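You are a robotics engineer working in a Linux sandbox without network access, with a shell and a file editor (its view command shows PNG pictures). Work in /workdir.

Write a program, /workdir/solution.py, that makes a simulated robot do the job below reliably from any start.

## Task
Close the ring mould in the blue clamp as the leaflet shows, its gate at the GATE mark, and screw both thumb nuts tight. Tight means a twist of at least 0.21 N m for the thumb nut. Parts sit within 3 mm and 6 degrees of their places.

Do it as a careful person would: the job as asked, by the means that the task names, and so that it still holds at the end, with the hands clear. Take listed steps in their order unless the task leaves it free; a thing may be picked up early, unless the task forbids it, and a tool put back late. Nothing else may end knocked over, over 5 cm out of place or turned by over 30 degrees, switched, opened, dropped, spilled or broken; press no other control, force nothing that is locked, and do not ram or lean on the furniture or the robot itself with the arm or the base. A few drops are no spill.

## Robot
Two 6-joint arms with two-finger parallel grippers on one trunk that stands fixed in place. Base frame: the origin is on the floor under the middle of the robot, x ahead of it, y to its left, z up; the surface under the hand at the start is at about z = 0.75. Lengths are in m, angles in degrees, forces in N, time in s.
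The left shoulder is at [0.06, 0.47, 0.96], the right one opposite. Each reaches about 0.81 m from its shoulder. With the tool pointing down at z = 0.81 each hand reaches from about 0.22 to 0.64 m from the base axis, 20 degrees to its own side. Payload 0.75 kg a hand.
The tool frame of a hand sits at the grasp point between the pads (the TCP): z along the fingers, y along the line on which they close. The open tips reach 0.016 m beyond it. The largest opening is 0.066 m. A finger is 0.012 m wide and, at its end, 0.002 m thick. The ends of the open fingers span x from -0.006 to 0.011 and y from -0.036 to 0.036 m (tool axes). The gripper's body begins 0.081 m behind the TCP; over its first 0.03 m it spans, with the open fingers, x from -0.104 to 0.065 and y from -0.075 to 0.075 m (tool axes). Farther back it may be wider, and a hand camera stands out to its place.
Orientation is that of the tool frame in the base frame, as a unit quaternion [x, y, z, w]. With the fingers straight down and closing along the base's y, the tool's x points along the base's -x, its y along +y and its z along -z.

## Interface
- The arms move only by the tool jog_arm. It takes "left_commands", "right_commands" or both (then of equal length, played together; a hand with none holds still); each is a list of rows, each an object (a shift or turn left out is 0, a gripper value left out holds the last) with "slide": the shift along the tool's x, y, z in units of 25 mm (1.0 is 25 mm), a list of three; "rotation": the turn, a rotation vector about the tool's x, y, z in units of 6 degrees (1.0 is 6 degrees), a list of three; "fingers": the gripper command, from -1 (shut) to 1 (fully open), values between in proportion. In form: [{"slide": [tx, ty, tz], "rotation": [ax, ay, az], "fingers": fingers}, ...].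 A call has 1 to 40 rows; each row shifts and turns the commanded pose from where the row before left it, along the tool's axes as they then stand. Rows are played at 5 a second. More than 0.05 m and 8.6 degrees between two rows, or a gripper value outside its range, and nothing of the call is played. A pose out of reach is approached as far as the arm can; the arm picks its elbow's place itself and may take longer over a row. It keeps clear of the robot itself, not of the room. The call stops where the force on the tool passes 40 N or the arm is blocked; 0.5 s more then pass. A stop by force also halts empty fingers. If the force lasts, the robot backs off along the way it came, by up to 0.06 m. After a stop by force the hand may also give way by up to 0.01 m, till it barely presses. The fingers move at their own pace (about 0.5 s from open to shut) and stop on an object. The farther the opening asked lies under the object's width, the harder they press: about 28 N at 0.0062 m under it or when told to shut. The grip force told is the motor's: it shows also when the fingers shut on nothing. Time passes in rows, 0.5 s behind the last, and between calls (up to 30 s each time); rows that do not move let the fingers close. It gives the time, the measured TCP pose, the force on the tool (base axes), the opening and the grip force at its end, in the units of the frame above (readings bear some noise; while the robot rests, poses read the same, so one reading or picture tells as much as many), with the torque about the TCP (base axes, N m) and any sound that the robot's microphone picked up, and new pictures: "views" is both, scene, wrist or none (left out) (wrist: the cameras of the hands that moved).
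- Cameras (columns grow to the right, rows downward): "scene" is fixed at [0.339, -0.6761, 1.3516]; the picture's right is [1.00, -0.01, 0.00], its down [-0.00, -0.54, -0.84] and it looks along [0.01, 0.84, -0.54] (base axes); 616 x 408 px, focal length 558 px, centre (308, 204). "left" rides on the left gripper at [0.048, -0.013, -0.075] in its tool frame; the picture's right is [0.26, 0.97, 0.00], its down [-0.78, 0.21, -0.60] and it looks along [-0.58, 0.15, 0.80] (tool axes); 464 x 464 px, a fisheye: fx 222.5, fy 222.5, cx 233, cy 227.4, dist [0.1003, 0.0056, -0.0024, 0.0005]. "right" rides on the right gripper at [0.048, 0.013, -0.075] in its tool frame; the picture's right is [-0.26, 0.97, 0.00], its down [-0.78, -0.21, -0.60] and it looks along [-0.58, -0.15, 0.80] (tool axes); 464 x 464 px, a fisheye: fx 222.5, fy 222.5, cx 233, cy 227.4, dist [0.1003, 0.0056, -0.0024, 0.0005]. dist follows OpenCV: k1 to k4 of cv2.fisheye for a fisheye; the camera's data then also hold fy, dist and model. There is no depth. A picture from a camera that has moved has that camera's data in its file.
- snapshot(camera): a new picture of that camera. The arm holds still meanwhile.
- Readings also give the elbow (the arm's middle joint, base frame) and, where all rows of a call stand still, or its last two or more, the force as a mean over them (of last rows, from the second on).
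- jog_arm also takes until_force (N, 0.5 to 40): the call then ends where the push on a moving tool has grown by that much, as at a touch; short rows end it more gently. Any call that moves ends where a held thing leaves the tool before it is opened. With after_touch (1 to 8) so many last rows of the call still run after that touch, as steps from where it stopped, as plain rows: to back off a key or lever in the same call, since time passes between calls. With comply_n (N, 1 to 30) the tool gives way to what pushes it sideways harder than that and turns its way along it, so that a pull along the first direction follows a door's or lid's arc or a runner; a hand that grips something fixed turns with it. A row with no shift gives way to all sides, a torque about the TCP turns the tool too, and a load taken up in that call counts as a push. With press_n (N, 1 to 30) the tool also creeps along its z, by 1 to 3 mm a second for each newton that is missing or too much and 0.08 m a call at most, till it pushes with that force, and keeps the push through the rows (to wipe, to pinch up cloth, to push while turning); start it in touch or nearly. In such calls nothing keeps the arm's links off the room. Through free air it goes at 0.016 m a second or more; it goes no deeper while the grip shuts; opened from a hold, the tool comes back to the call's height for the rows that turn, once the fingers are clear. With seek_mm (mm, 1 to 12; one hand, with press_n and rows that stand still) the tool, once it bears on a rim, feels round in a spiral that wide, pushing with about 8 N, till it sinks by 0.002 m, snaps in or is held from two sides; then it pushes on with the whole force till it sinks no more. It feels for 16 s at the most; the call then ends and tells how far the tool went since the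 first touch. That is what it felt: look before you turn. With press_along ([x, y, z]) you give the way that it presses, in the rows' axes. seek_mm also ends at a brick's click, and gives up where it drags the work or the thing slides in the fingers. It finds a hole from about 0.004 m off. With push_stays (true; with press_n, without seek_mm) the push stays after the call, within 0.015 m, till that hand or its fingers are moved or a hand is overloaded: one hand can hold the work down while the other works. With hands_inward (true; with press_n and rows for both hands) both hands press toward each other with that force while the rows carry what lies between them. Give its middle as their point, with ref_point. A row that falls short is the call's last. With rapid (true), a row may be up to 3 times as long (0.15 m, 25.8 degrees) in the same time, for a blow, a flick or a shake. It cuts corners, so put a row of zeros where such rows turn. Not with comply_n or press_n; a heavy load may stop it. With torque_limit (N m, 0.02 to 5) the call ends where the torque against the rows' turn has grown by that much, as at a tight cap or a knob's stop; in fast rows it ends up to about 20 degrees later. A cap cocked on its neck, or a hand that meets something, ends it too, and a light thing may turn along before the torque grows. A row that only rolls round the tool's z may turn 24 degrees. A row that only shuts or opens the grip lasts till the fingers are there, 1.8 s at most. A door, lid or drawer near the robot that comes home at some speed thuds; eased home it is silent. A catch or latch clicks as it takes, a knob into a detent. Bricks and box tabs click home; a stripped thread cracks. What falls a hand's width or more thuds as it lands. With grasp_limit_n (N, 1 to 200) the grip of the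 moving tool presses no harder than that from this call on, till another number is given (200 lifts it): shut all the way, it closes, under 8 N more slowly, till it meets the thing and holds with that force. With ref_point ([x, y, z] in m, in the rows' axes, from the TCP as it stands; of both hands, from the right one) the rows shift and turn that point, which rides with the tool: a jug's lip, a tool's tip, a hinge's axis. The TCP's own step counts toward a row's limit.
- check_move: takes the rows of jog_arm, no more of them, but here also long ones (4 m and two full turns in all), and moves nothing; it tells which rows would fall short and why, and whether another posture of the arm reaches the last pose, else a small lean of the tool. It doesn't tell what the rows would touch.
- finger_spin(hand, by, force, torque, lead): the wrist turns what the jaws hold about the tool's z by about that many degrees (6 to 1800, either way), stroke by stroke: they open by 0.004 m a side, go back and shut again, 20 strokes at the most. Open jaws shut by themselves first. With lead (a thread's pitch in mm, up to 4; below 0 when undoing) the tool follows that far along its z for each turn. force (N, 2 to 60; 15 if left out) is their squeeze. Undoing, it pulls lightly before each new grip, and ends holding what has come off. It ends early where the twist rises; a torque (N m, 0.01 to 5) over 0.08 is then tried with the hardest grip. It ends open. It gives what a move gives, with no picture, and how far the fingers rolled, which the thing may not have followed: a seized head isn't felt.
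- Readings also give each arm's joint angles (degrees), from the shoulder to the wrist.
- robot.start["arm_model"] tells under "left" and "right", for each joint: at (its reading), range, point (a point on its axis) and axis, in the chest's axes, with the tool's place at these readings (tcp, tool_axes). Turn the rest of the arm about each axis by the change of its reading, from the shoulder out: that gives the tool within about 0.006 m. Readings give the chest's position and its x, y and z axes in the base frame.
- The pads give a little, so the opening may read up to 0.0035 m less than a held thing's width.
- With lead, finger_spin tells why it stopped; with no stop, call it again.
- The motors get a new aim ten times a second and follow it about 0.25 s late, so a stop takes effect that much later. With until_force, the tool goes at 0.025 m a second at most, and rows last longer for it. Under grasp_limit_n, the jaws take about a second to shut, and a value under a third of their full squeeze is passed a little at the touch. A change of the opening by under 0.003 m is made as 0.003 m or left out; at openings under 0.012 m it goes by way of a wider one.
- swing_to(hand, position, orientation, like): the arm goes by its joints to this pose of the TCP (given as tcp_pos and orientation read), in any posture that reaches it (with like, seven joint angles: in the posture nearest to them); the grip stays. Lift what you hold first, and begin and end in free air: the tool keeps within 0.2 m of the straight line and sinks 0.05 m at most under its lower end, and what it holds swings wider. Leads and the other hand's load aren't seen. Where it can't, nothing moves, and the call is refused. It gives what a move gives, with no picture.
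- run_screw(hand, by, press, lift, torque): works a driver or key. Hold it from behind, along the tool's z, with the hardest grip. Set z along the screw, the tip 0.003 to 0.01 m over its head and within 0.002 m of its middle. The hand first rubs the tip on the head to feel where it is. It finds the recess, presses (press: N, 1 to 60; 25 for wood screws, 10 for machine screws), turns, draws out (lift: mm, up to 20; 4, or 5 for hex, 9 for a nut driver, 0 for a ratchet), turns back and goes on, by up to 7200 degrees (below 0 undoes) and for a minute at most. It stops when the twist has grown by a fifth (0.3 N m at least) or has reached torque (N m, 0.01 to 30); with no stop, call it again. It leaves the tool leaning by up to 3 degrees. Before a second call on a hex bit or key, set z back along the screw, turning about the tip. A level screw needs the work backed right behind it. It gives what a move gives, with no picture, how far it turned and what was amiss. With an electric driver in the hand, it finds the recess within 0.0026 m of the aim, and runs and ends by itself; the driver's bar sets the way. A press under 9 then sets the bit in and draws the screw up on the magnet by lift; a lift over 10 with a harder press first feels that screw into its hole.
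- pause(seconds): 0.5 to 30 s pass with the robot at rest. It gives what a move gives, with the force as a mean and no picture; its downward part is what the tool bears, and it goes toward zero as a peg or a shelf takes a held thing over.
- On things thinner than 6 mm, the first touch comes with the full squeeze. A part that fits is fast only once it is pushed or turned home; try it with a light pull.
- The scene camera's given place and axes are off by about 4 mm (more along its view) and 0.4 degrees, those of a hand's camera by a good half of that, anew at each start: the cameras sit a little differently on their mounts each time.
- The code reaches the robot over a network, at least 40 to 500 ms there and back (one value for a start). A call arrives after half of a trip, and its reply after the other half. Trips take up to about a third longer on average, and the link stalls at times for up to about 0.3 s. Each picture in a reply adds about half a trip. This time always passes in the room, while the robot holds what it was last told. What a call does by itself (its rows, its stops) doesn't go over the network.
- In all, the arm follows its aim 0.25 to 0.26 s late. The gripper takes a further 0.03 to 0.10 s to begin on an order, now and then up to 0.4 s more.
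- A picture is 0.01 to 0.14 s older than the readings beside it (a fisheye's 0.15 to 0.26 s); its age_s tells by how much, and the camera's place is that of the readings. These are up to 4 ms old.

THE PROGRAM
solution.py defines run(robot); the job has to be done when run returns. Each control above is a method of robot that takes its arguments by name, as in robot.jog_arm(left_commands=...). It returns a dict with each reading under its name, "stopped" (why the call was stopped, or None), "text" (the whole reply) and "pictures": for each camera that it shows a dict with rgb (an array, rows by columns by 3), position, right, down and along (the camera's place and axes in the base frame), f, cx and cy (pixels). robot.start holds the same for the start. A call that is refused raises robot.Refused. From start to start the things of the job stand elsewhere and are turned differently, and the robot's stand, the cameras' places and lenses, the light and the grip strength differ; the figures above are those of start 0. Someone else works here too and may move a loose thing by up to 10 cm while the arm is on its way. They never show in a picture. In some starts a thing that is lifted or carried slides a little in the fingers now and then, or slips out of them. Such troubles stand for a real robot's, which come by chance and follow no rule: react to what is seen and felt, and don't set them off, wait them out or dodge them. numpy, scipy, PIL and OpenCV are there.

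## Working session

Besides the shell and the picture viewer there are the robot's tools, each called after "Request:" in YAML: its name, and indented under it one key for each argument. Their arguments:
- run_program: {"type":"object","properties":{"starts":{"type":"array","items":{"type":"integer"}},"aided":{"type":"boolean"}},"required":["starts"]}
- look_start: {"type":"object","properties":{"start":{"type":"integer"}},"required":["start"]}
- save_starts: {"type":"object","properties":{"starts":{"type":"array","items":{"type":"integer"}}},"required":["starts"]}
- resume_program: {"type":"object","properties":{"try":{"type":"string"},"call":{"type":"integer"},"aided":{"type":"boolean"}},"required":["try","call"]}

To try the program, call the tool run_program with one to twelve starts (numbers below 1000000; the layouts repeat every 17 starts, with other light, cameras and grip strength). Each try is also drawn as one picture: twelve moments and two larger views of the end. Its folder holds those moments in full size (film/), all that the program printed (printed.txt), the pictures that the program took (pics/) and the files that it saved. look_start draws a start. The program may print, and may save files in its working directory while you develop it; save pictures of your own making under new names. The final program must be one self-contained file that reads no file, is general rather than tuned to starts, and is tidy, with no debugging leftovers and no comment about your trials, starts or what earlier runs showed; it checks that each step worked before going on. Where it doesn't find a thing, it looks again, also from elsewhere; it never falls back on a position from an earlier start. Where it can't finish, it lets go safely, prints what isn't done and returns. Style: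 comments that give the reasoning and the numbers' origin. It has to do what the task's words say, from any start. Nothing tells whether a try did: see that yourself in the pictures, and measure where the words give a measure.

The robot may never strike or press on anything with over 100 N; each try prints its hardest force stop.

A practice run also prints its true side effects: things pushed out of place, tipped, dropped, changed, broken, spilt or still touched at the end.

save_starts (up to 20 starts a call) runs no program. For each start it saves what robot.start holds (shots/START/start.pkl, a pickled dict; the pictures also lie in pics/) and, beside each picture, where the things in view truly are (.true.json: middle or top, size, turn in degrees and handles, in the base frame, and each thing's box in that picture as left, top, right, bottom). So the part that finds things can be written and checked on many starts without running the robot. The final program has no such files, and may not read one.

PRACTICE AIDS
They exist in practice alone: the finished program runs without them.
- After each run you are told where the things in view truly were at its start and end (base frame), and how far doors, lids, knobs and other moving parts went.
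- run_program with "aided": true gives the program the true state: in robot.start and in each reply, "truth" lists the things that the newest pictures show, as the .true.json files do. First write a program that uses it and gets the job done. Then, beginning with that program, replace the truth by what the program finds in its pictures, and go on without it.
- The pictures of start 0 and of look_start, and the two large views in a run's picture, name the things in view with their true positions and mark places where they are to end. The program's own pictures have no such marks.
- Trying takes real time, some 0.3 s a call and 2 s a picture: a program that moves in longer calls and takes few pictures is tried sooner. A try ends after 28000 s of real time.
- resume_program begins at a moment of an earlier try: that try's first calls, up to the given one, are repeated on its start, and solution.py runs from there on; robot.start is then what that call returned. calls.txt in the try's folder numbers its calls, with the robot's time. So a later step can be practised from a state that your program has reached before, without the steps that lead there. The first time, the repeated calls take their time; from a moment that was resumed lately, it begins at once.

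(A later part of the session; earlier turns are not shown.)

```bash
cd /workdir; cat dev/src/30_vision.py dev/src/40_arm.py
```

```text
# ---------------------------------------------------------------- seeing

class View:
    """A picture of a hand camera; `eye` is the camera's pose, `mount` its pose in the tool."""

    def __init__(self, picture, tool, mount, opening, held=None):
        self.picture, self.tool, self.opening, self.held, self.hues = picture, tool, opening, held, {}
        self.set_mount(mount)
        # The grey table fills most of every picture and serves as the white point.
        rgb = picture["rgb"].astype(np.float32)
        soft = cv2.GaussianBlur(rgb, (0, 0), 1)
        grey = (self.free > 0) & (np.ptp(soft, axis=2) < 0.25 * soft.max(2)) & (soft.max(2) > 50)
        self.rgb = rgb / np.median(soft[grey] if grey.any() else soft[self.free > 0], axis=0)
        r, g, b = np.moveaxis(self.rgb, 2, 0)
        self.tones = np.dstack([(r + g + b) / 3, r - g, (r + g) / 2 - b])

    def set_mount(self, mount):
        """Place the camera, and mask the fingers and the dark rim of the fisheye."""
        self.mount, self.eye = mount, self.tool @ mount
        row, column = np.indices(self.picture["rgb"].shape[:2])
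        free = ((np.hypot(column - self.picture["cx"], row - self.picture["cy"]) < 255) & (row < 400)).astype(np.uint8)
        self.lens_area = free.copy()
        share = np.linspace(0, 1, 7)[:, None, None, None]
        for side, hull in itertools.product((-1, 1), FINGER):
            filled = (hull[:, None] * share + hull[None] * (1 - share)).reshape(-1, 3)
            pixels = self.project(carry(self.tool, on_finger(filled, side, self.opening)))
            cv2.fillConvexPoly(free, cv2.convexHull(np.round(pixels).astype(np.int32)), 0)
        self.free = cv2.erode(free, np.ones((5, 5), np.uint8), borderValue=0)

    def project(self, points):
        picture, p = self.picture, carry(inv(self.eye), points)
        off_axis = np.hypot(p[..., 0], p[..., 1]) + 1e-12
        angle = np.arctan2(off_axis, p[..., 2])
        scale = angle * np.polyval([*picture["dist"][::-1], 1], np.minimum(angle, 1.6) ** 2) / off_axis
        # The camera's data count from the pixels' corners, arrays from their middles.
        return p[..., :2] * scale[..., None] * [picture["f"], picture["fy"]] + [picture["cx"] - 0.5, picture["cy"] - 0.5]

    def hue(self, name):
        """How much each pixel looks like that material, from 0 to 1."""
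        if not self.hues:
            soft = cv2.GaussianBlur(self.rgb, (0, 0), 0.8)
            r, g, b = np.moveaxis(soft / (soft.sum(2, keepdims=True) + 0.1), 2, 0)
            light = soft.mean(2)
            self.hues = {"blue": ramp(b - r, 0.05, 0.15),
                         "pink": ramp(r - g, 0.05, 0.11) * ramp(b - g, -0.05, -0.01),
                         "yellow": ramp(g - b, 0.12, 0.2),
                         "brass": ramp(g - b, 0.06, 0.12),
                         "wood": ramp(g - b, 0.03, 0.07) * ramp(r - b, 0.04, 0.1),
                         "steel": ramp(np.ptp([r, g, b], axis=0), 0.14, 0.07) * ramp(light, 0.3, 0.5),
                         "black": ramp(light, 0.95, 0.55)}
        return self.hues[name]

    def bare(self, points):
        """Which of these points are seen to have the table's grey."""
        pixels = self.project(points)
        light, *tints = sample(cv2.GaussianBlur(self.tones, (0, 0), 1), pixels).T
        return (sample(self.free, pixels, cv2.INTER_NEAREST) > 0) & (light > 0.5) & (np.hypot(*tints) < 0.1 * light)


def ramp(value, none, full):
    return np.clip((value - none) / (full - none), 0, 1)


def sample(image, pixels, mode=cv2.INTER_LINEAR):
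    flat = pixels.ndim == 2
    pixels = (pixels[None] if flat else pixels).astype(np.float32)
    values = cv2.remap(image, pixels[..., 0], pixels[..., 1], mode)
    return values[0] if flat else values


def outline(view, part, pose, others):
    """Points on the part's visible edges: in space, in the picture, and their outward normals there."""
    eye = carry(inv(pose), view.eye[:3, 3])
    step = 2.5 * norm(eye) / view.picture["f"]
    shapes = [PIN_END] if part.mirrors and part is not view.held else part.solids[:1] + part.lines
    edges = [edge for shape in shapes for edge in shape.edges(eye, step)]
    local, along, inward = (np.vstack([np.broadcast_to(e[k], e[0].shape) for e in edges]) for k in range(3))
    number = np.concatenate([np.full(len(e[0]), i) for i, e in enumerate(edges)])
    silhouette = np.array([e[3] for e in edges])[number]
    points = carry(pose, local)
    pixels = view.project(points)
    free = view.lens_area if part is view.held or not part.solids else view.free
    seen = sample(free, pixels, cv2.INTER_NEAREST) > 0
    if part is view.held:
        seen &= ~behind_fingers(view.mount[:3, 3], carry(inv(view.tool), points), view.opening)
    share = seen[silhouette].mean()
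    if part.solids:
        seen &= ~part.hides(pose, view.eye[:3, 3], points, -0.2 * MM, -0.2 * MM)
    for other in others:
        if other is not part:
            its_pose = pose @ inv(part.pose) @ other.pose if other.rests_on(part) else other.pose
            # An edge just beside a nearer one is lost in it; but a thing doesn't hide what rests on it.
            if apart(its_pose, pose) < 0.2:
                seen &= ~other.hides(its_pose, view.eye[:3, 3], points, 1.2 * MM, -1 * MM)
    normals = (view.project(carry(pose, local + along * 1e-4)) - pixels) @ [[0, 1], [-1, 0]]
    normals /= norm(normals, axis=1, keepdims=True) + 1e-12
    normals[((view.project(carry(pose, local + inward * 1e-4)) - pixels) * normals).sum(1) > 0] *= -1
    o = SimpleNamespace(points=points[seen], pixels=pixels[seen], normals=normals[seen], free=free,
                        silhouette=silhouette[seen], share=share, sharp=np.ones(seen.sum(), bool))
    # Two parallel edges less than 3 px apart blur into one, which lies at neither.
    i, j = cKDTree(o.pixels).query_pairs(4, output_type="ndarray").T
    merged = ((number[seen][i] != number[seen][j]) & (o.silhouette[i] | o.silhouette[j])
              & (abs((o.normals[i] * o.normals[j]).sum(1)) > 0.7)
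              & (abs(((o.pixels[i] - o.pixels[j]) * o.normals[i]).sum(1)) < 3)
              & (norm(o.points[i] - o.points[j], axis=1) > 2 * step))
    o.sharp[i[merged]] = o.sharp[j[merged]] = False
    return o


def find_edges(view, o, reach, hue):
    """All edges within `reach` px along each outline point's normal: their offsets, and a merit of 0 to 1."""
    offsets = np.arange(-reach - 1.5, reach + 1.51, 0.5)
    pixels = o.pixels[:, None] + o.normals[:, None] * offsets[:, None]
    along = (o.normals @ [[0, 1], [-1, 0]])[:, None]
    profile = sum(sample(view.tones, pixels + k * along, cv2.INTER_CUBIC) for k in (-1, 0, 1)) / 3
    contrast = norm(profile[:, 4:] - profile[:, :-4], axis=2)
    before, here, after = contrast[:, :-2], contrast[:, 1:-1], contrast[:, 2:]
    peak = (here >= before) & (here > after) & (sample(o.free, pixels[:, 3:-3], cv2.INTER_NEAREST) > 0)
    shift = np.clip(0.25 * (before - after) / np.minimum(before - 2 * here + after, -1e-6), -0.25, 0.25)
    merit = peak * ramp(here, 0.04, 0.2)  # grain alone makes contrasts of up to 0.04
    if hue not in ("steel", "brass"):  # bare metal mirrors what is around it; other colours end at the silhouette
        inside, outside = (sample(view.hue(hue), pixels[:, 3:-3] + k * o.normals[:, None]) for k in (-2, 2.5))
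        merit *= np.where(o.silhouette[:, None], 0.08 + 0.92 * ramp(inside - outside, 0, 0.6), 1)
    return offsets[3:-3] + shift, merit


def moved(pose, pivot, change):
    """`pose` after a shift and turn given in the axes of `pivot`, about its origin."""
    return pivot @ frame(change[:3], change[3:]) @ inv(pivot) @ pose


def slopes(view, o, pivot):
    """How far each outline point moves along its normal (px) for each of the six changes."""
    shift = np.stack([((view.project(o.points + axis * 1e-5) - o.pixels) * o.normals).sum(1) / 1e-5
                      for axis in pivot[:3, :3].T], 1)
    return np.c_[shift, np.cross(carry(inv(pivot), o.points), shift)]


def fit(sights, pose, pivot, doubt, others, reaches):
    """Fit a part's edges to pictures; `sights` are (view, part) pairs that share the pose.

    `doubt` holds the prior's standard deviations (3 in mm, 3 in degrees) in the axes of `pivot`.
    Edges are sought within each of `reaches` (px) in turn. The result has the pose, its
    information matrix, the `spread` left in its place, the `share` of the silhouette that is in the picture,
    the part of that which has an edge within a pixel (`match`), and a `score` over all edges to rank fits by.
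    """
    change = np.zeros(6)
    prior = np.diag(1 / (np.array(doubt) * np.repeat([MM, DEG], 3)) ** 2)
    for reach in reaches:
        outlines = [(view, part, outline(view, part, moved(pose, pivot, change), others)) for view, part in sights]
        if min(len(o.points) for _, _, o in outlines) < 6:
            return SimpleNamespace(pose=pose, spread=np.inf, share=0, match=0, score=0)
        slope, offset, merit, silhouette, sharp = map(np.concatenate, zip(*[
            (slopes(view, o, pivot), *find_edges(view, o, reach, part.hue), o.silhouette, o.sharp)
            for view, part, o in outlines]))
        step = np.zeros(6)
        for scale in reach * np.array([1, 0.7, 0.5, 0.5, 0.35, 0.35]):  # stray edges lose their say by degrees
            miss = offset - (slope @ step)[:, None]
            trust = merit / (1 + (miss / scale) ** 2) ** 2 * (silhouette | (reach < 4))[:, None]
            # An edge is good to half a pixel, two that have merged to a pixel and a half.
            trust /= np.maximum(trust.sum(1, keepdims=True), 1) * np.where(sharp, 0.5, 1.5)[:, None] ** 2
            information = slope.T @ (slope * trust.sum(1)[:, None])
            step = np.linalg.solve(information + prior, slope.T @ (trust * offset).sum(1) - prior @ change)
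        change = change + step
    close = ((merit > 0.05) & (abs(miss) < np.where(sharp, 1, 2)[:, None])).any(1)
    return SimpleNamespace(pose=moved(pose, pivot, change), information=information,
                           spread=np.sqrt(np.trace(inv(information + prior)[:2, :2])),
                           share=outlines[0][2].share, match=(close & silhouette).sum() / max(silhouette.sum(), 1),
                           score=(np.sqrt(merit) / (1 + (miss / 0.7) ** 2)).max(1).mean())


def best_fit(view, part, guesses, doubt, others, pivot=None):
    """The best of a wide and a narrow fit from each guess: the wide one may slip onto a stronger edge nearby."""
    return max((fit([(view, part)], pose, pose if pivot is None else pivot, doubt, others, reaches)
                for pose in guesses for reaches in ((3, 2, 2) if part.round else (7, 5, 4, 3, 2, 2), (2, 2))),
               key=lambda found: found.score)


def grid(half, cell):
    steps = np.arange(-int(half / cell), int(half / cell) + 1) * cell
    return np.dstack([*np.meshgrid(steps, steps), np.zeros((len(steps),) * 2)])


def correlate(image, kernel):
    return cv2.filter2D(image.astype(np.float32), -1, kernel.astype(np.float32), borderType=cv2.BORDER_CONSTANT)


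def face_likeness(view, part, pixels, cell, yaws):
    """For each heading, how well the outline and colour of the part's upper face fit at each place of a plane."""
    seen = sample(view.free, pixels, cv2.INTER_NEAREST)
    colour, tones = sample(view.hue(part.hue), pixels) * seen, sample(view.tones, pixels)
    slope = cv2.Sobel(tones, cv2.CV_32F, 1, 0) / 8 + 1j * cv2.Sobel(tones, cv2.CV_32F, 0, 1) / 8
    # Edge directions as doubled angles, of length 1 where the contrast is well over the grain's.
    field = (slope ** 2).sum(2) / ((abs(slope) ** 2).sum(2) + 0.03 ** 2) * cv2.erode(seen, np.ones((3, 3), np.uint8))
    for yaw in yaws:
        distance = part.solids[0].outside(carry(turn(Z, -yaw), grid(part.radius + 3 * cell, cell)))
        rows, columns = np.gradient(distance, cell)
        border = np.exp(-0.5 * (distance / (0.8 * cell)) ** 2)
        border, face = border / border.sum(), (distance < 0) / (distance < 0).sum()
        normal = (columns + 1j * rows) ** 2 * border
        edges = correlate(field.real, normal.real) + correlate(field.imag, normal.imag)
        yield (edges / np.maximum(correlate(seen, border), 0.6)
               * correlate(colour, face) / np.maximum(correlate(seen, face), 0.5))


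def pin_likeness(view, part, pixels, cell, yaws):
    """The same for a standing pin. Its flank mirrors the ground and is lost in it, so only its end is sought:
    a grey disc, with something darker or coloured on every side."""
    def mean(image, radius):
        inside = norm(grid(radius, cell), axis=2) < radius
        return correlate(image, inside / inside.sum())

    def whiteness(tones):
        return tones[..., 0] - norm(tones[..., 1:], axis=2)

    tones, seen = sample(view.tones, pixels), sample(view.free, pixels, cv2.INTER_NEAREST)
    disc, patch = mean(tones, 2.8 * MM), whiteness(mean(tones, 1.5 * MM))
    white = np.maximum(np.minimum(whiteness(disc), patch), 0.1)
    around = np.array([np.roll(patch, cells, (0, 1)) for cells in np.round(ring(8)[:, :2] * 5.2 * MM / cell).astype(int)])
    worst, usual = 1 - around.max(0) / white, 1 - around.mean(0) / white
    plain = (white > 0.75) & (white > 0.86 * disc[..., 0]) & (mean(seen, 6 * MM) > 0.95)
    # The faintest pins stand out by 0.16 on the whole, and by 0.07 on their worst side.
    yield plain * ramp(worst, 0.01, 0.07) * (0.7 * ramp(usual, 0, 0.2) + 0.3 * usual)


def search(view, part, floor, centre, radius, yaw=None, count=3):
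    """The likeliest places of an upright part whose underside is at height `floor`: (likeness, pose), best first.

    The picture is mapped onto the plane of the part's upper face, where that has its true size and form.
    """
    cell = 1 * MM if part.round else 2 * MM
    plane = grid(radius + part.radius + 5 * cell, cell)
    pixels = view.project(plane + [centre[0], centre[1], floor + part.height])
    yaws = [yaw or 0] if part.round else np.arange(0, 180, 3) * DEG if yaw is None else yaw + np.arange(-8, 9, 2) * DEG
    scores = list((pin_likeness if part.mirrors else face_likeness)(view, part, pixels, cell, yaws))
    best, heading = np.max(scores, 0) * (norm(plane, axis=2) <= radius), np.argmax(scores, 0)
    found = []
    for _ in range(count):
        at = np.unravel_index(best.argmax(), best.shape)
        found.append((best[at], frame(plane[at] + [centre[0], centre[1], floor], Z * yaws[heading[at]])))
        best[norm(plane - plane[at], axis=2) < max(part.radius / 3, 5 * MM)] = 0
    return found


def locate(view, part, pose, radius, doubt, others):
    """The fit of a resting part at `pose`, or failing that within `radius` of it; None if it isn't seen."""
    found = best_fit(view, part, [pose], doubt, others)
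    if part.mirrors or radius and found.match < 0.85:
        likeness, guess = search(view, part, pose[2, 3], pose[:2, 3], radius, yaw_of(pose), 1)[0]
        other = best_fit(view, part, [guess], doubt, others)
        if part.mirrors:
            return other if likeness > 0.3 else None
        # A box that is mostly hidden would fit anywhere along the one edge that shows.
        if other.score > found.score and (part.round or other.spread < 0.3 * MM):
            found = other
    return found if found.match > 0.6 and found.match * found.score > 0.24 and found.share > 0.25 else None


def read_mark(view, part, pose):
    """The pose with the part's mark at the right end, and whether the mark is plain to see."""
    def light(spots, pose):
        pixels = view.project(carry(pose, np.c_[spots, np.full(len(spots), part.height)]))
        seen = sample(view.free, pixels, cv2.INTER_NEAREST) > 0
        return np.log(sample(view.tones, pixels)[seen, 0] + 0.05) if seen.mean() > 0.6 else np.array([np.nan])

    if not len(part.mark):
        return pose, True
    face = np.median(light(part.solids[0].surface()[:, :2] * 0.9, pose))
    other = pose @ turn(Z, np.pi)
    here, there = (abs(light(part.mark, way).mean() - face) for way in (pose, other))
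    return pose if here >= there else other, (abs(here - there) if part.turns == 1 else here) > 0.15


# ---------------------------------------------------------------- the arms
# Joints: waist, shoulder, elbow, forearm roll, wrist pitch, wrist roll; all 0 with the arm stretched upward.

JOINT_AXES = Z, Y, Y, Z, Y, Z
# The arm model's ranges with a reserve; the elbow also keeps off its straight position.
LOWEST = np.array([-160, -60, 14, -120, 15, -165]) * DEG
HIGHEST = np.array([160, 80, 150, 120, 120, 165]) * DEG
# How far a motor's aim leads its joint while that slides, from the lag in either direction.
FRICTION = np.array([0.2, 0.75, 0.38, 0.02, 0.04, 0.1]) * DEG
STIFFNESS = np.array([80, 80, 80, 20, 20, 20])  # N m per radian, from lag against force reading


class Arm:
    """One arm. Poses are those of the true tool: the readings, corrected by an offset for each joint."""

    def __init__(self, robot, side):
        self.robot, self.side = robot, side
        model = robot.start["arm_model"][side]
        point = np.array(model["point"])
        self.shoulder = point[1] + robot.start["chest position"]
        self.links = norm(point[3] - point[1]), norm(point[5] - point[3]), norm(model["tcp"] - point[5])
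        self.offset, self.calibrated = np.zeros(6), False
        self.bias = np.zeros(6)  # the lead of the aims that a load takes up
        self.balked = []  # postures that it didn't get to
        self.held = self.grip = None  # the part in the fingers, and its pose in the tool
        self.hold = None  # the tool's pose in that part, as it was taken
        self.read(robot.start)
        self.aim = self.joints.copy()
        picture = robot.start["pictures"][side]
        axes = Rotation.from_matrix(np.c_[picture["right"], picture["down"], picture["along"]]).as_matrix()
        self.mount = inv(self.tool) @ frame(picture["position"], axes)

    def forward(self, joints, jacobian=False):
        pose, axes, origins = frame(self.shoulder), [], []
        upper, lower, hand = self.links
        for angle, axis, length in zip(joints, JOINT_AXES, (0, upper, lower, 0, hand, 0)):
            axes.append(pose[:3, :3] @ axis)
            origins.append(pose[:3, 3])
            pose = pose @ turn(axis, angle) @ frame(Z * length)
        return np.cross(axes, pose[:3, 3] - np.array(origins)).T if jacobian else pose

    def inverse(self, pose):
        """Joint angles with the elbow up; the elbow is straight where the pose is out of reach."""
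        upper, lower, hand = self.links
        wrist = pose[:3, 3] - hand * pose[:3, 2] - self.shoulder
        waist = np.arctan2(wrist[1], wrist[0])
        elbow = np.arccos(np.clip((wrist @ wrist - upper ** 2 - lower ** 2) / (2 * upper * lower), -1, 1))
        shoulder = np.arccos(wrist[2] / norm(wrist)) - np.arctan2(lower * np.sin(elbow), upper + lower * np.cos(elbow))
        r = turn(Y, -shoulder - elbow) @ turn(Z, -waist) @ pose
        return np.array([waist, shoulder, elbow, np.arctan2(r[1, 2], r[0, 2]),
                         np.arccos(np.clip(r[2, 2], -1, 1)), np.arctan2(r[2, 1], -r[2, 0])])

    def joints_for(self, tool):
        return self.inverse(tool) - self.offset

    def reserve(self, tool):
        """The least angle that any joint has left to its limit at this pose."""
        joints = self.joints_for(tool)
        return np.minimum(joints - LOWEST, HIGHEST - joints).min()

    def read(self, reply):
        self.reply = reply
        self.opening = reply[self.side + "_opening"]
        self.joints = self.inverse(frame(reply[self.side + "_tcp_pos"],
                                         Rotation.from_quat(reply[self.side + "_orientation"]).as_matrix()))
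        self.tool = self.forward(self.joints + self.offset)
        if self.held:
            self.held.pose = self.tool @ self.grip

    def jog(self, rows, **options):
        self.read(self.robot.jog_arm(**{self.side + "_commands": rows}, **options))
        stopped = self.reply["stopped"]
        if stopped or "out of reach" in self.reply["text"]:
            self.aim = self.joints.copy()  # the robot has dropped the pose it was told
        if self.held and self.opening < self.held.width - 5 * MM:
            part, self.held = self.held, None
            raise Trouble(f"the {part.name} has left the fingers")
        if stopped:
            raise Trouble(f"the {self.side} arm was stopped: {stopped}")

    def play(self, aims):
        """Send the motors through these aims, a row for each unless that is over a row's limits."""
        rows, last = [], self.aim
        for aim in aims:
            step = inv(self.forward(last)) @ self.forward(aim)
            count = int(max(norm(step[:3, 3]) / 0.04, norm(rotvec(step)) / (7.5 * DEG))) + 1
            poses = [self.forward(joints) for joints in np.linspace(last, aim, count + 1)]
            for a, b in zip(poses, poses[1:]):
                step = inv(a) @ b
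                rows.append({"slide": (step[:3, 3] / 0.025).tolist(), "rotation": (rotvec(step) / (6 * DEG)).tolist()})
            last = aim
        self.aim = last
        for first in range(0, len(rows), 40):
            self.jog(rows[first:first + 40])

    def follow(self, path, force=None):
        """Lead the joints along `path`, each aim ahead by its friction; `force` is to act on the work.

        In free air (no force given) any lag beyond the friction is put down to the load.
        """
        start = self.joints
        push = 0 if force is None else self.forward(start, True).T @ force / STIFFNESS
        leads = np.clip(5 * np.diff([start, *path], axis=0), -FRICTION, FRICTION)
        aims = list(path + leads + self.bias + push)
        if len(aims) == 1:
            # The robot passes over changes of under 1.5 mm, so a small one goes by way of
            # a detour that stays within the shoulder's friction and moves nothing.
            aims.insert(0, aims[0] - np.eye(6)[1] * np.copysign(0.5 * DEG, leads[0, 1]))
        self.play(aims)
        if force is None:
            # Each move ends with a scatter of some 0.2 degrees, so short ones only count in part.
            travel, lag = self.joints - start, self.aim - self.joints - self.bias
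            friction = np.clip(lag + 5 * travel * (travel * leads[-1] > 0), -FRICTION, FRICTION)
            self.bias += (0.35 + 0.5 * ramp(abs(travel).max(), 0, 15 * DEG)) * (lag - friction)

    def swing(self, tool):
        """Go by the joints, starting and ending gently."""
        goal = self.joints_for(tool)
        length = max(norm((tool - self.tool)[:3, 3]) / 0.025, abs(goal - self.joints).max() / (5 * DEG))
        share = (1 - np.cos(np.linspace(0, np.pi, int(length) + 3)[1:, None])) / 2
        self.follow(self.joints + share * (goal - self.joints))

    def line(self, tool, step=8 * MM, force=None):
        """Go straight to a pose whose orientation is about the present one."""
        if norm(rotvec(tool @ inv(self.tool))) > 12 * DEG or self.reserve(tool) < -2 * DEG:
            raise Trouble(f"the {self.side} arm can't go straight to where it is needed")
        shift = (self.tool - tool)[:3, 3]
        left = np.linspace(1, 0, int(norm(shift) / step) + 2)[1:]
        self.follow([self.joints_for(frame(share * shift) @ tool) for share in left], force)

    def steer(self, tool, force=None):
        """Go to a pose nearby, leaning the hand about its load to take up the last 1.5 mm.

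        The wrist has next to no friction and does that better than the arm's joints can.
        """
        wrist, pivot = -Z * self.links[2], carry(tool, self.point())
        gap = (carry(self.tool, wrist) - carry(tool, wrist)) * [1, 1, 0]
        gap *= min(1, 1.5 * MM / (norm(gap) + 1e-9)) * (norm(gap) < 4 * MM)
        lever = carry(tool, wrist) - pivot
        self.line(frame(pivot, np.cross(lever, gap) / (lever @ lever)) @ frame(-pivot) @ tool, force=force)

    def point(self):
        """What is being aimed, in the tool: the held part's underside, or the fingertips."""
        return self.grip[:3, 3] if self.held else TIPS

    def settle(self, tool, across, height=1 * MM):
        """Correct the pose until it is right within these bounds, or as nearly as eight tries get it."""
        for _ in range(8):
            error = carry(tool, self.point()) - carry(self.tool, self.point())
            if norm(error[:2]) < across and abs(error[2]) < height and norm(rotvec(tool @ inv(self.tool))) < 1 * DEG:
                return
            self.steer(tool)
        if norm(carry(tool, self.point()) - carry(self.tool, self.point())) > 5 * MM:
            self.balked.append(self.joints_for(tool))
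            raise Trouble(f"the {self.side} arm doesn't get to where it is needed")

    def roll(self, angle, step=23 * DEG, **options):
        """Turn the wrist alone; gives how far it went."""
        before, count = self.joints[5], int(abs(angle) / step) + 1
        self.aim = self.aim + np.eye(6)[5] * angle
        self.jog([{"rotation": [0, 0, angle / count / (6 * DEG)]}] * count, **options)
        return self.joints[5] - before

    def twist(self):
        """The torque with which the work resists a forward roll; the wrist's friction adds up to 0.1 N m."""
        return -self.tool[:3, 2] @ self.reply[self.side + "_torque"]

    def relax(self):
        """Take all push off the work."""
        self.play([self.joints + self.bias])

    def fingers(self, opening):
        self.jog([{"fingers": float(np.clip(2 * opening / FULL_OPENING - 1, -1, 1))}, {}])

    def close_on(self, name, width):
        self.relax()
        self.fingers(0)
        self.check_grip(name, width)

    def check_grip(self, name, width):
        if abs(self.opening + PAD_GIVE - width) > 3 * MM:
            raise Trouble(f"the fingers aren't closed on the {name}")

    def look(self):
        self.jog([{}], views="wrist")
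        return View(self.reply["pictures"][self.side], self.tool, self.mount, self.opening, self.held)
```

```bash
cd /workdir; cat dev/src/60_job.py
```

```text
# ---------------------------------------------------------------- the job

RESTING = (3, 3, 0.6, 0.3, 0.3, 4)  # doubt in the pose of a thing that lies flat (mm, degrees)
SEATED = (0.6, 0.6, 0.5, 0.3, 0.3, 1)  # the same, for a part that sits in the clamp
PLACED = (2, 2, 1, 2, 2, 3)  # the same, to check a part that has just been put in
HELD = (2, 0.4, 2, 1, 3, 1)  # in the tool: the pads fix it sideways; along them it can slide and pivot
# Slides in the fingers (mm along the tool's x and z) to start fits from; a fit catches within about 2 mm.
SLIDES = [list(itertools.product(*steps)) for steps in (((0, -2.5, 2.5), (0, 2.5)), (range(-9, 10, 2), range(-6, 10, 3)))]
DROP = 2.5 * MM  # where the fingers would touch down first, a part may be let go from so high
EASY = 4  # the cost of a move that leans the hand by about 35 degrees
# Offsets (mm, along and across the pads) to try when a part doesn't enter; its chamfer catches within 1.2 mm.
TRIALS = ((0, 0), (0, 0), (1.4, 0), (-1.4, 0), (0, 1.3), (0, -1.3),
          (1.4, 1.3), (-1.4, -1.3), (1.4, -1.3), (-1.4, 1.3), (3, 0), (-3, 0))
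FREE = (10, 10, 10, 5, 5, 5)  # the same, seen by a hand that isn't calibrated
# Roll, outward lean and sideways lean (degrees) and opening (mm) for the pictures that calibrate a hand.
STATIONS = (0, -18, 0, 66), (80, 10, 15, 40), (0, 35, 0, 14), (-80, 20, -15, 66), (-140, 0, 10, 26)
FARTHEST = 0.68  # x beyond which neither arm reaches; the leaflet stands there
CLOSE, AFAR = 0.21, 0.34  # from the camera to what it looks at
TOUR = (0.4, 0.2), (0.52, -0.07), (0.53, 0.25), (0.35, -0.08)  # these pictures cover the table as far as the arms reach


class Job:
    def __init__(self, robot):
        self.robot = robot
        self.left, self.right = Arm(robot, "left"), Arm(robot, "right")
        self.parts = make_parts()
        self.everything = [p for entry in vars(self.parts).values() for p in (entry if isinstance(entry, list) else [entry])]
        self.no_good = []  # places where a part couldn't be set down

    def around(self, *but):
        """The things whose places are known."""
        return [part for part in self.everything if part.pose is not None and part not in but]

    # ---- moving about

    def park(self, arm):
        """Back to the arm's own side, clear of the other arm and of the table."""
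        self.travel(arm, frame([0.3, 0.75 * arm.shoulder[1], TABLE + 0.2]) @ DOWN)

    def travel(self, arm, tool):
        """Up, across over whatever stands near the way, and down to the pose."""
        other = self.right if arm is self.left else self.left
        if apart(other.tool, tool) < 0.3 and abs(other.tool[1, 3]) < 0.3:
            self.park(other)
        way = [arm.forward(q) for q in np.linspace(arm.joints, arm.joints_for(tool), 12) + arm.offset]
        span = max(0.07, arm.held.radius + 0.03 if arm.held else 0)
        top = TABLE
        for part in self.around(arm.held):
            points = carry(part.pose, np.vstack(part.clouds))
            near = cKDTree([carry(pose, TIPS)[:2] for pose in way]).query(points[:, :2])[0] < span
            top = points[near, 2].max(initial=top)
        lowest = carry(arm.grip, np.vstack(arm.held.clouds)) if arm.held else TIPS[None]
        up, down = (max(0, top + 22 * MM - carry(pose, lowest)[:, 2].min()) for pose in (arm.tool, tool))
        if up:
            arm.line(self.within_reach(arm, raised(arm.tool, up)))
        arm.swing(self.within_reach(arm, raised(tool, down)))
        if down:
            arm.line(tool)

    @staticmethod
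    def within_reach(arm, tool):
        """The pose, drawn toward the shoulder if the arm would be overstretched there."""
        inward = (arm.shoulder - tool[:3, 3]) * [1, 1, 0]
        for share in np.arange(0, 0.2, 0.005):
            if arm.joints_for(frame(share * inward) @ tool)[2] > LOWEST[2]:
                break
        return frame(share * inward) @ tool

    # ---- calibrating

    def calibrate(self, arm, anchor):
        """Find the camera's true mount from the fingers, then the joints' offsets from views of `anchor`."""
        shots = []
        for *angles, opening in STATIONS:
            self.travel(arm, viewpoint(arm, carry(anchor.pose, anchor.height * Z), 0.22, *angles))
            arm.fingers(opening * MM)
            shots.append((arm.look(), arm.joints))
        sights = [(View(view.picture, np.eye(4), arm.mount, view.opening), finger_edges(view.opening)) for view, _ in shots]
        fingers = fit(sights, np.eye(4), arm.mount, (3, 3, 6, 0.3, 0.3, 0.3), (), (20, 12, 8, 5, 3, 2, 2))
        if fingers.match < 0.5:
            raise Trouble(f"the {arm.side} camera doesn't show its fingers where they should be")
        arm.mount = inv(fingers.pose) @ arm.mount
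        sightings = {}
        for second, (number, (view, joints)) in itertools.product((False, True), enumerate(shots)):
            # The second round starts from the first one's result, and so can't slip onto a wrong edge.
            view.tool = arm.forward(joints + arm.offset)
            view.set_mount(arm.mount)
            pose = anchor.pose if second else search(view, anchor, TABLE, anchor.pose[:2, 3], 0.06, yaw_of(anchor.pose))[0][1]
            found = best_fit(view, anchor, [pose], FREE, ())
            if found.match > 0.6 and found.share > 0.5:
                spread = inv(found.information + np.eye(6)) + np.diag(np.repeat([0.15 * MM, 0.05 * DEG], 3) ** 2)
                sightings[number] = joints, inv(view.tool) @ found.pose, inv(np.linalg.cholesky(spread))
                misfit = self.solve_offsets(arm, anchor, sightings.values())
        if len(sightings) < 4 or misfit > 3:
            raise Trouble(f"the {arm.side} hand's views of the {anchor.name} don't agree")
        arm.calibrated = True
        arm.read(arm.reply)

    @staticmethod
    def solve_offsets(arm, anchor, sightings):
        """The offsets that make all sightings show one flat pose; gives their misfit in standard deviations."""
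        def misfits(values):
            pose = frame([*values[6:8], TABLE], Z * values[8])
            gaps = [(weight, inv(pose) @ arm.forward(joints + values[:6]) @ seen) for joints, seen, weight in sightings]
            # The arm's joints are off by about a degree, the wrist's by several.
            prior = values[:6] / (np.array([0.3, 1, 1, 4, 4, 4]) * DEG)
            return np.concatenate([weight @ np.r_[gap[:3, 3], rotvec(gap)] for weight, gap in gaps] + [prior])

        solution = least_squares(misfits, np.r_[arm.offset, anchor.pose[:2, 3], yaw_of(anchor.pose)], loss="soft_l1")
        arm.offset, anchor.pose = solution.x[:6], frame([*solution.x[6:8], TABLE], Z * solution.x[8])
        return np.sqrt(np.mean(solution.fun ** 2))

    def tie_arms(self, part):
        """Turn both arms' frames about their waists until they agree on where the part is."""
        arms, seen = (self.left, self.right), []
        for arm in arms:
            self.travel(arm, viewpoint(arm, part.pose[:3, 3], CLOSE))
            if not self.confirm(arm.look(), part, 0.05):
                raise Trouble(f"the {arm.side} hand doesn't see the {part.name}")
            seen.append(part.pose)

        def turns(angles):
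            return [frame(arm.shoulder) @ turn(Z, angle) @ frame(-arm.shoulder) for arm, angle in zip(arms, angles)]

        angles = least_squares(lambda angles: np.subtract(*(turns(angles) @ np.array(seen)))[:2, 3], [0, 0]).x
        if abs(angles).max() > 5 * DEG:
            raise Trouble(f"the two hands don't agree on the {part.name}")
        for arm, angle in zip(arms, angles):
            arm.offset[0] += angle
            arm.read(arm.reply)
        self.parts.clamp.pose = turns(angles)[0] @ self.parts.clamp.pose
        part.pose = turns(angles)[0] @ seen[0]

    # ---- looking at things

    def survey(self, again):
        parts = self.parts
        for part in self.everything:
            part.pose = part.base = None
        self.park(self.right)
        for arm, anchor in (self.left, parts.clamp), (self.right, parts.board):
            self.find([anchor], only=self.left)
            self.calibrate(arm, anchor)
        self.tie_arms(parts.board)
        self.find([parts.core, *parts.nuts, *parts.spacers, *parts.pins, parts.plate], parts.board.pose)
        self.find([parts.pink, parts.yellow])

    def find(self, missing, near=None, only=None):
        """Look for things: about the pose `near`, then all over the table, then again from other sides.

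        What is made out from afar or in part is only believed after a close look.
        """
        places = ([] if near is None else [(near[:2, 3], CLOSE)]) + [(xy, AFAR) for xy in TOUR]
        looks = [(*place, roll, True) for roll in (0, 60, -60) for place in places]
        while missing and looks:
            centre, distance, roll, planned = looks.pop(0)
            target = np.r_[centre, TABLE + 0.02]
            arm = only or self.nearer(target)
            self.travel(arm, viewpoint(arm, target, distance, roll))
            view = arm.look()
            for part in list(missing):
                seen = self.spot(view, part, centre, 0.7 * distance, RESTING if arm.calibrated else FREE)
                if seen and seen.sure:
                    if part.pose is None:
                        part.pose = seen.pose
                    self.shift(part, min(likenesses(part, seen.pose), key=lambda pose: norm(pose - part.pose)))
                    part.floor, part.base = seen.floor, seen.base
                    missing.remove(part)
                elif seen and planned:
                    looks.insert(0, (seen.pose[:2, 3], CLOSE, roll, False))
        if missing:
            raise Trouble("not found: " + ", ".join(part.name for part in missing))

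    def look_again(self, part):
        """Go and see where a resting thing is now."""
        arm = self.left if part is self.parts.clamp else self.nearer(part.pose[:3, 3])
        self.travel(arm, viewpoint(arm, part.pose[:3, 3], CLOSE))
        if not self.confirm(arm.look(), part, 0.04):
            self.find([part], part.pose)

    def nearer(self, point):
        return min(self.left, self.right, key=lambda arm: norm(arm.shoulder - point))

    def spot(self, view, part, centre, radius, doubt):
        """The best sighting of a part within `radius` of `centre` in a picture, or None."""
        return max(self.sightings(view, part, centre, radius, doubt), default=None,
                   key=lambda seen: seen.likeness * (1 if part.mirrors else seen.score))

    def sightings(self, view, part, centre, radius, doubt):
        # A load hides over half of a part's colour and outline.
        allowance = 2.5 if any(other.rests_on(part) for other in self.around()) and part is not self.parts.board else 1
        for floor in {round(floor, 3) for base in [None] + self.around() for floor in self.floors(part, base)}:
            for likeness, guess in search(view, part, floor, centre, radius, count=20 if part.round else 3):
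                likeness, base = likeness * allowance, self.under(part, guess)
                if (likeness < 0.45 or guess[0, 3] > FARTHEST or part.round and self.explained(view, part, guess)
                        or all(abs(floor - allowed) > 2 * MM for allowed in self.floors(part, base))):
                    continue
                # Beyond the table's edge, the screws in the robot's stand look like small parts.
                if part.round and not base and view.bare(carry(guess, ring(24) * (part.radius + 14 * MM))).mean() < 0.6:
                    continue
                seen = best_fit(view, part, [guess], doubt, self.around())
                seen.floor, seen.base, seen.likeness = floor, base, likeness
                seen.pose, marked = read_mark(view, part, seen.pose)
                # Look-alikes of the small parts (lettering, holes, drawings) have a likeness of up to 0.65.
                seen.sure = (marked and likeness > (0.66 if part.round else 0.55) and seen.share > 0.7
                             and norm((view.eye - seen.pose)[:3, 3]) < 1.3 * CLOSE)
                if part.mirrors or seen.match > 0.6 and seen.score > 0.45:
                    yield seen

    def explained(self, view, part, pose):
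        """Whether another round thing (a stud, a peg, a twin) is in the line of sight to the part's upper face."""
        eye = view.eye[:3, 3]
        beyond = eye + 1.5 * (carry(pose, part.height * Z)[None] - eye)
        return any(solid.hides(carry(inv(other.pose), eye), carry(inv(other.pose), beyond), 2 * MM, 2 * MM)[0]
                   for other in self.around(part) for solid in other.solids if isinstance(solid, Rod))

    def under(self, part, pose):
        """The highest known thing at this place, None for the table."""
        there = [other for other in self.around(part)
                 if not other.rests_on(part) and other.solids[0].outside(carry(inv(other.pose), pose[:3, 3])) < 0]
        return max(there, key=lambda other: other.floor + other.height, default=None)

    def floors(self, part, base):
        """The heights at which a part that is looked for can stand on `base`."""
        if base is None:
            return [TABLE, TABLE + REST_HEIGHT] if part is self.parts.plate else [TABLE]
        if part in self.parts.pins and base is self.parts.board:
            return [TABLE + 6 * MM]  # in its holes
        return [base.floor + base.height] if not base.round and part.radius < base.radius else []

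    def confirm(self, view, part, radius=0.018, doubt=RESTING):
        """Look for a resting part where it is believed to be, and correct its pose."""
        flat = level(part.pose)
        flat[2, 3] = part.floor
        found = locate(view, part, flat, radius, doubt, self.around())
        if found:
            self.shift(part, found.pose)
        return bool(found)

    def see_clamp(self, view):
        """Correct the clamp's pose, unless what is held hides all but a few centimetres of its outline."""
        clamp = self.parts.clamp
        if not self.confirm(view, clamp) and outline(view, clamp, clamp.pose, self.around()).silhouette.sum() > 30:
            raise Trouble("the clamp isn't where it was seen")

    def shift(self, part, pose):
        """Give a part a new pose, and take along what rests on it."""
        for other in self.around():
            if other.base is part:
                self.shift(other, pose @ inv(part.pose) @ other.pose)
        part.pose = pose

    def feel_grip(self, arm, view):
        """Measure how the held part sits in the fingers; tell whether it could be made out there."""
        part = arm.held
        if part.mirrors:
            return True  # a held pin's edges are too faint; where it stood when it was grasped tells more
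        # The halves are of rubber and get narrower in the grip.
        squash = np.diag([min(1, (arm.opening + PAD_GIVE) / part.width) if part.turns == 1 else 1, 1, 1, 1])
        for slides in SLIDES:
            guesses = [arm.tool @ frame([x * MM, 0, z * MM]) @ arm.grip @ squash for x, z in slides]
            found = best_fit(view, part, guesses, HELD, self.around(), arm.tool @ frame(TIPS))
            if found.match > 0.65 and found.score > 0.4:
                part.pose = found.pose @ inv(squash)
                arm.grip = inv(arm.tool) @ part.pose
                return True
        return False

    def clutter(self, centre, part):
        """A search tree of the spots on the table about `centre` that aren't seen to be bare, leaving out `part`."""
        spots = (grid(0.3, 4 * MM) + [*centre, TABLE]).reshape(-1, 3)
        bare = np.zeros(len(spots), bool)
        arm = self.right if self.left.held else self.left
        for roll in 0, 50:  # each picture shows what the fingers hide in the other
            self.travel(arm, viewpoint(arm, np.r_[centre, TABLE], AFAR, roll))
            view = arm.look()
            bare |= view.bare(spots)
            for other in self.around():
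                if other is part or other.rests_on(part):
                    bare |= other.hides(other.pose, view.eye[:3, 3], spots, 7 * MM, 7 * MM)
        for other in self.around(part):
            if other.floor < TABLE + 0.013:
                bare &= other.solids[0].outside(carry(inv(other.pose), spots)) > 0
        return cKDTree(spots[~bare])

    def free_places(self, part):
        """Poses on the bare table that have room for the part, as (cost, pose): the handiest, and a spread of the rest."""
        taken = self.clutter((0.36, 0.04), part)
        places = [frame([x, y, TABLE], Z * yaw) for x in np.arange(0.26, 0.56, 0.015) for y in np.arange(-0.13, 0.24, 0.015)
                  for yaw in ([0] if part.round else np.arange(0, 360 / part.turns, 15) * DEG)]
        rated = []
        for pose in places:
            room = taken.query(carry(pose, part.footprint))[0].min()
            if room > 9 * MM and all(apart(pose, other) > 0.04 for other in self.no_good):
                reach = max(norm(arm.shoulder - pose[:3, 3]) for arm in (self.left, self.right))
                rated.append(((reach - min(room, 0.04)) / 0.1 + 0.5 * (room < 16 * MM), pose))
        rated.sort(key=lambda entry: entry[0])
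        ranks = np.unique(np.geomspace(1, len(rated), 60).astype(int) - 1) if rated else []
        return [(rated[rank][0] - rated[0][0], rated[rank][1]) for rank in ranks]

    # ---- taking and putting

    def take(self, plan, part):
        arm = plan.arm
        part.pose = plan.source
        hold = inv(part.pose) @ plan.tool
        self.travel(arm, raised(plan.tool, 0.05))
        arm.fingers(part.opening)
        for height, radius in (part.height + 6 * MM, 0.018), (3 * MM, 0.006):
            if not self.confirm(arm.look(), part, radius):
                raise Trouble(f"the {part.name} isn't where it was seen")
            tool = level(part.pose) @ hold
            arm.settle(raised(tool, height), 1.5 * MM, 2.5 * MM)
        arm.settle(tool, 0.9 * MM, 0.9 * MM)
        arm.close_on(part.name, part.width)
        arm.held, arm.grip, part.base = part, squeezed(inv(arm.tool) @ part.pose, part), None
        arm.hold = inv(arm.grip)
        arm.line(raised(arm.tool, 0.025), step=4 * MM)

    @staticmethod
    def sink(arm, tool):
        """Go straight down, to 3 mm under the pose or until the way is blocked; gives the height left.

        The push stays at 2 N: all fits are loose, and at twice that a part can slide up the pads.
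        """
        stalls = 0
        while stalls < 2:
            left = arm.tool[2, 3] - tool[2, 3]
            if left < -2 * MM:
                break
            arm.steer(raised(tool, max(left - 3 * MM, -3 * MM)), -2 * stalls * Z)
            stalls = stalls + 1 if arm.tool[2, 3] - tool[2, 3] > left - 0.8 * MM else 0
        return arm.tool[2, 3] - tool[2, 3]

    @staticmethod
    def shake(arm, reach):
        """Rock a part that hangs on the step at the foot of a stud's thread, under a light push."""
        low, centre = raised(arm.tool, -3 * MM), frame(arm.held.pose[:3, 3])
        ways = ring(8)[[0, 4, 2, 6, 1, 5, 3, 7]] * reach  # to and fro through the middle, where it drops
        poses = [frame(way) @ centre @ turn(Z, twist * DEG) @ inv(centre) @ low for way in ways for twist in (-1, 1)]
        arm.follow([arm.joints_for(pose) for pose in poses + [low]], 0 * Z)

    def put(self, arm, base, seat, entry):
        """Lower the held part to the pose `seat` on `base`; it may first touch at `entry` above that."""
        part = arm.held
        cost, _, pose = best_way_to_put(arm, part, raised(inv(arm.grip), DROP), [(0, base.pose @ seat)], self.around(part))
        if cost == np.inf:
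            raise Trouble(f"the {part.name} can't be put in as it is held")
        seat = inv(base.pose) @ pose
        self.travel(arm, raised(pose @ inv(arm.grip), entry + 0.02))
        self.aim_at(arm, base, seat, entry + 0.01, 1.5 * MM)
        for ahead, aside in TRIALS:
            trial = frame((inv(base.pose) @ level(arm.tool))[:3, :2] @ [ahead * MM, aside * MM]) @ seat
            self.aim_at(arm, base, trial, entry + 3 * MM, 0.9 * MM)
            left = self.sink(arm, base.pose @ trial @ inv(arm.grip))
            for reach in (3, 4, 5, 6):
                if 3.5 * MM < left < entry - 5 * MM:
                    self.shake(arm, reach * MM)
                    left = self.sink(arm, base.pose @ trial @ inv(arm.grip))
            if left < 3.5 * MM and (part not in self.parts.nuts or self.bites(arm)):
                return
            arm.line(raised(arm.tool, entry + 6 * MM - (part.pose - base.pose @ seat)[2, 3]))
        raise Trouble(f"the {part.name} doesn't go in")

    def aim_at(self, arm, base, seat, height, across):
        """Measure the held part and its seat in one picture, and bring it over that."""
        view = arm.look()
        if not self.feel_grip(arm, view):
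            raise Trouble(f"the {arm.held.name} doesn't sit in the fingers as it was taken")
        self.see_clamp(view)
        if base is not self.parts.clamp:
            self.confirm(view, base, 0, SEATED)
        arm.settle(raised(base.pose @ seat @ inv(arm.grip), height), across)

    def let_go(self, arm):
        part = arm.held
        arm.relax()
        arm.held = None
        arm.fingers(part.width + ROOM_TO_RELEASE)
        arm.line(raised(arm.tool, part.height + 0.015), step=4 * MM)

    def set_down(self, arm, places):
        """Stand the held part on the table, at the easiest of these places; if it hangs askew, the table rights it."""
        part = arm.held
        cost, tool, pose = best_way_to_put(arm, part, raised(arm.hold, DROP), places, self.around(part))
        if cost == np.inf:
            raise Trouble(f"there is no room to set the {part.name} down")
        self.travel(arm, raised(tool, 0.03))
        measured = self.feel_grip(arm, arm.look())
        tool = frame((pose - tool @ arm.grip)[:3, 3]) @ tool
        arm.settle(raised(tool, 0.015), 2 * MM, 2 * MM)
        self.sink(arm, tool)
        if carry(part.pose, np.vstack(part.clouds))[:, 2].min() > TABLE + (4 if measured else 14) * MM:
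            self.no_good.append(pose)
            raise Trouble(f"the {part.name} doesn't get down to the table")
        self.let_go(arm)
        part.pose = level(part.pose)
        part.floor = part.pose[2, 3] = TABLE

    def fetch(self, part, goal):
        """Get the part into the left hand, by way of the table if that makes for easier grasps."""
        def last_leg(source, limit=np.inf):
            return plan_move(self.left, part, source, [(0, goal)], obstacles, part in self.parts.nuts, limit)

        obstacles = self.around(part)
        direct = last_leg(part.pose)
        if direct.cost > EASY:
            limit = direct.cost - 1
            places = [(cost + last_leg(place, limit).cost, place) for cost, place in self.free_places(part)]
            first = min((plan_move(arm, part, part.pose, places, obstacles, limit=limit) for arm in (self.right, self.left)),
                        key=lambda plan: plan.cost)
            if first.arm:
                self.take(first, part)
                self.set_down(first.arm, [(0, first.goal)])
                direct = last_leg(part.pose)
        if not direct.arm:
            raise Trouble(f"there is no way to take the {part.name} to its place")
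        self.take(direct, part)


def squeezed(grip, part):
    """The pose of a part in the tool once the pads have centred it and set it square."""
    axis = np.cross(grip[:3, 2], np.cross(Y, grip[:3, 2])) if part.round else grip[:3, abs(grip[1, :2]).argmax()]
    square = frame(rotation=np.cross(axis * np.sign(axis[1]), Y))
    grip = frame(TIPS) @ square @ frame(-TIPS) @ grip
    grip[1, 3] = 0
    return grip
```

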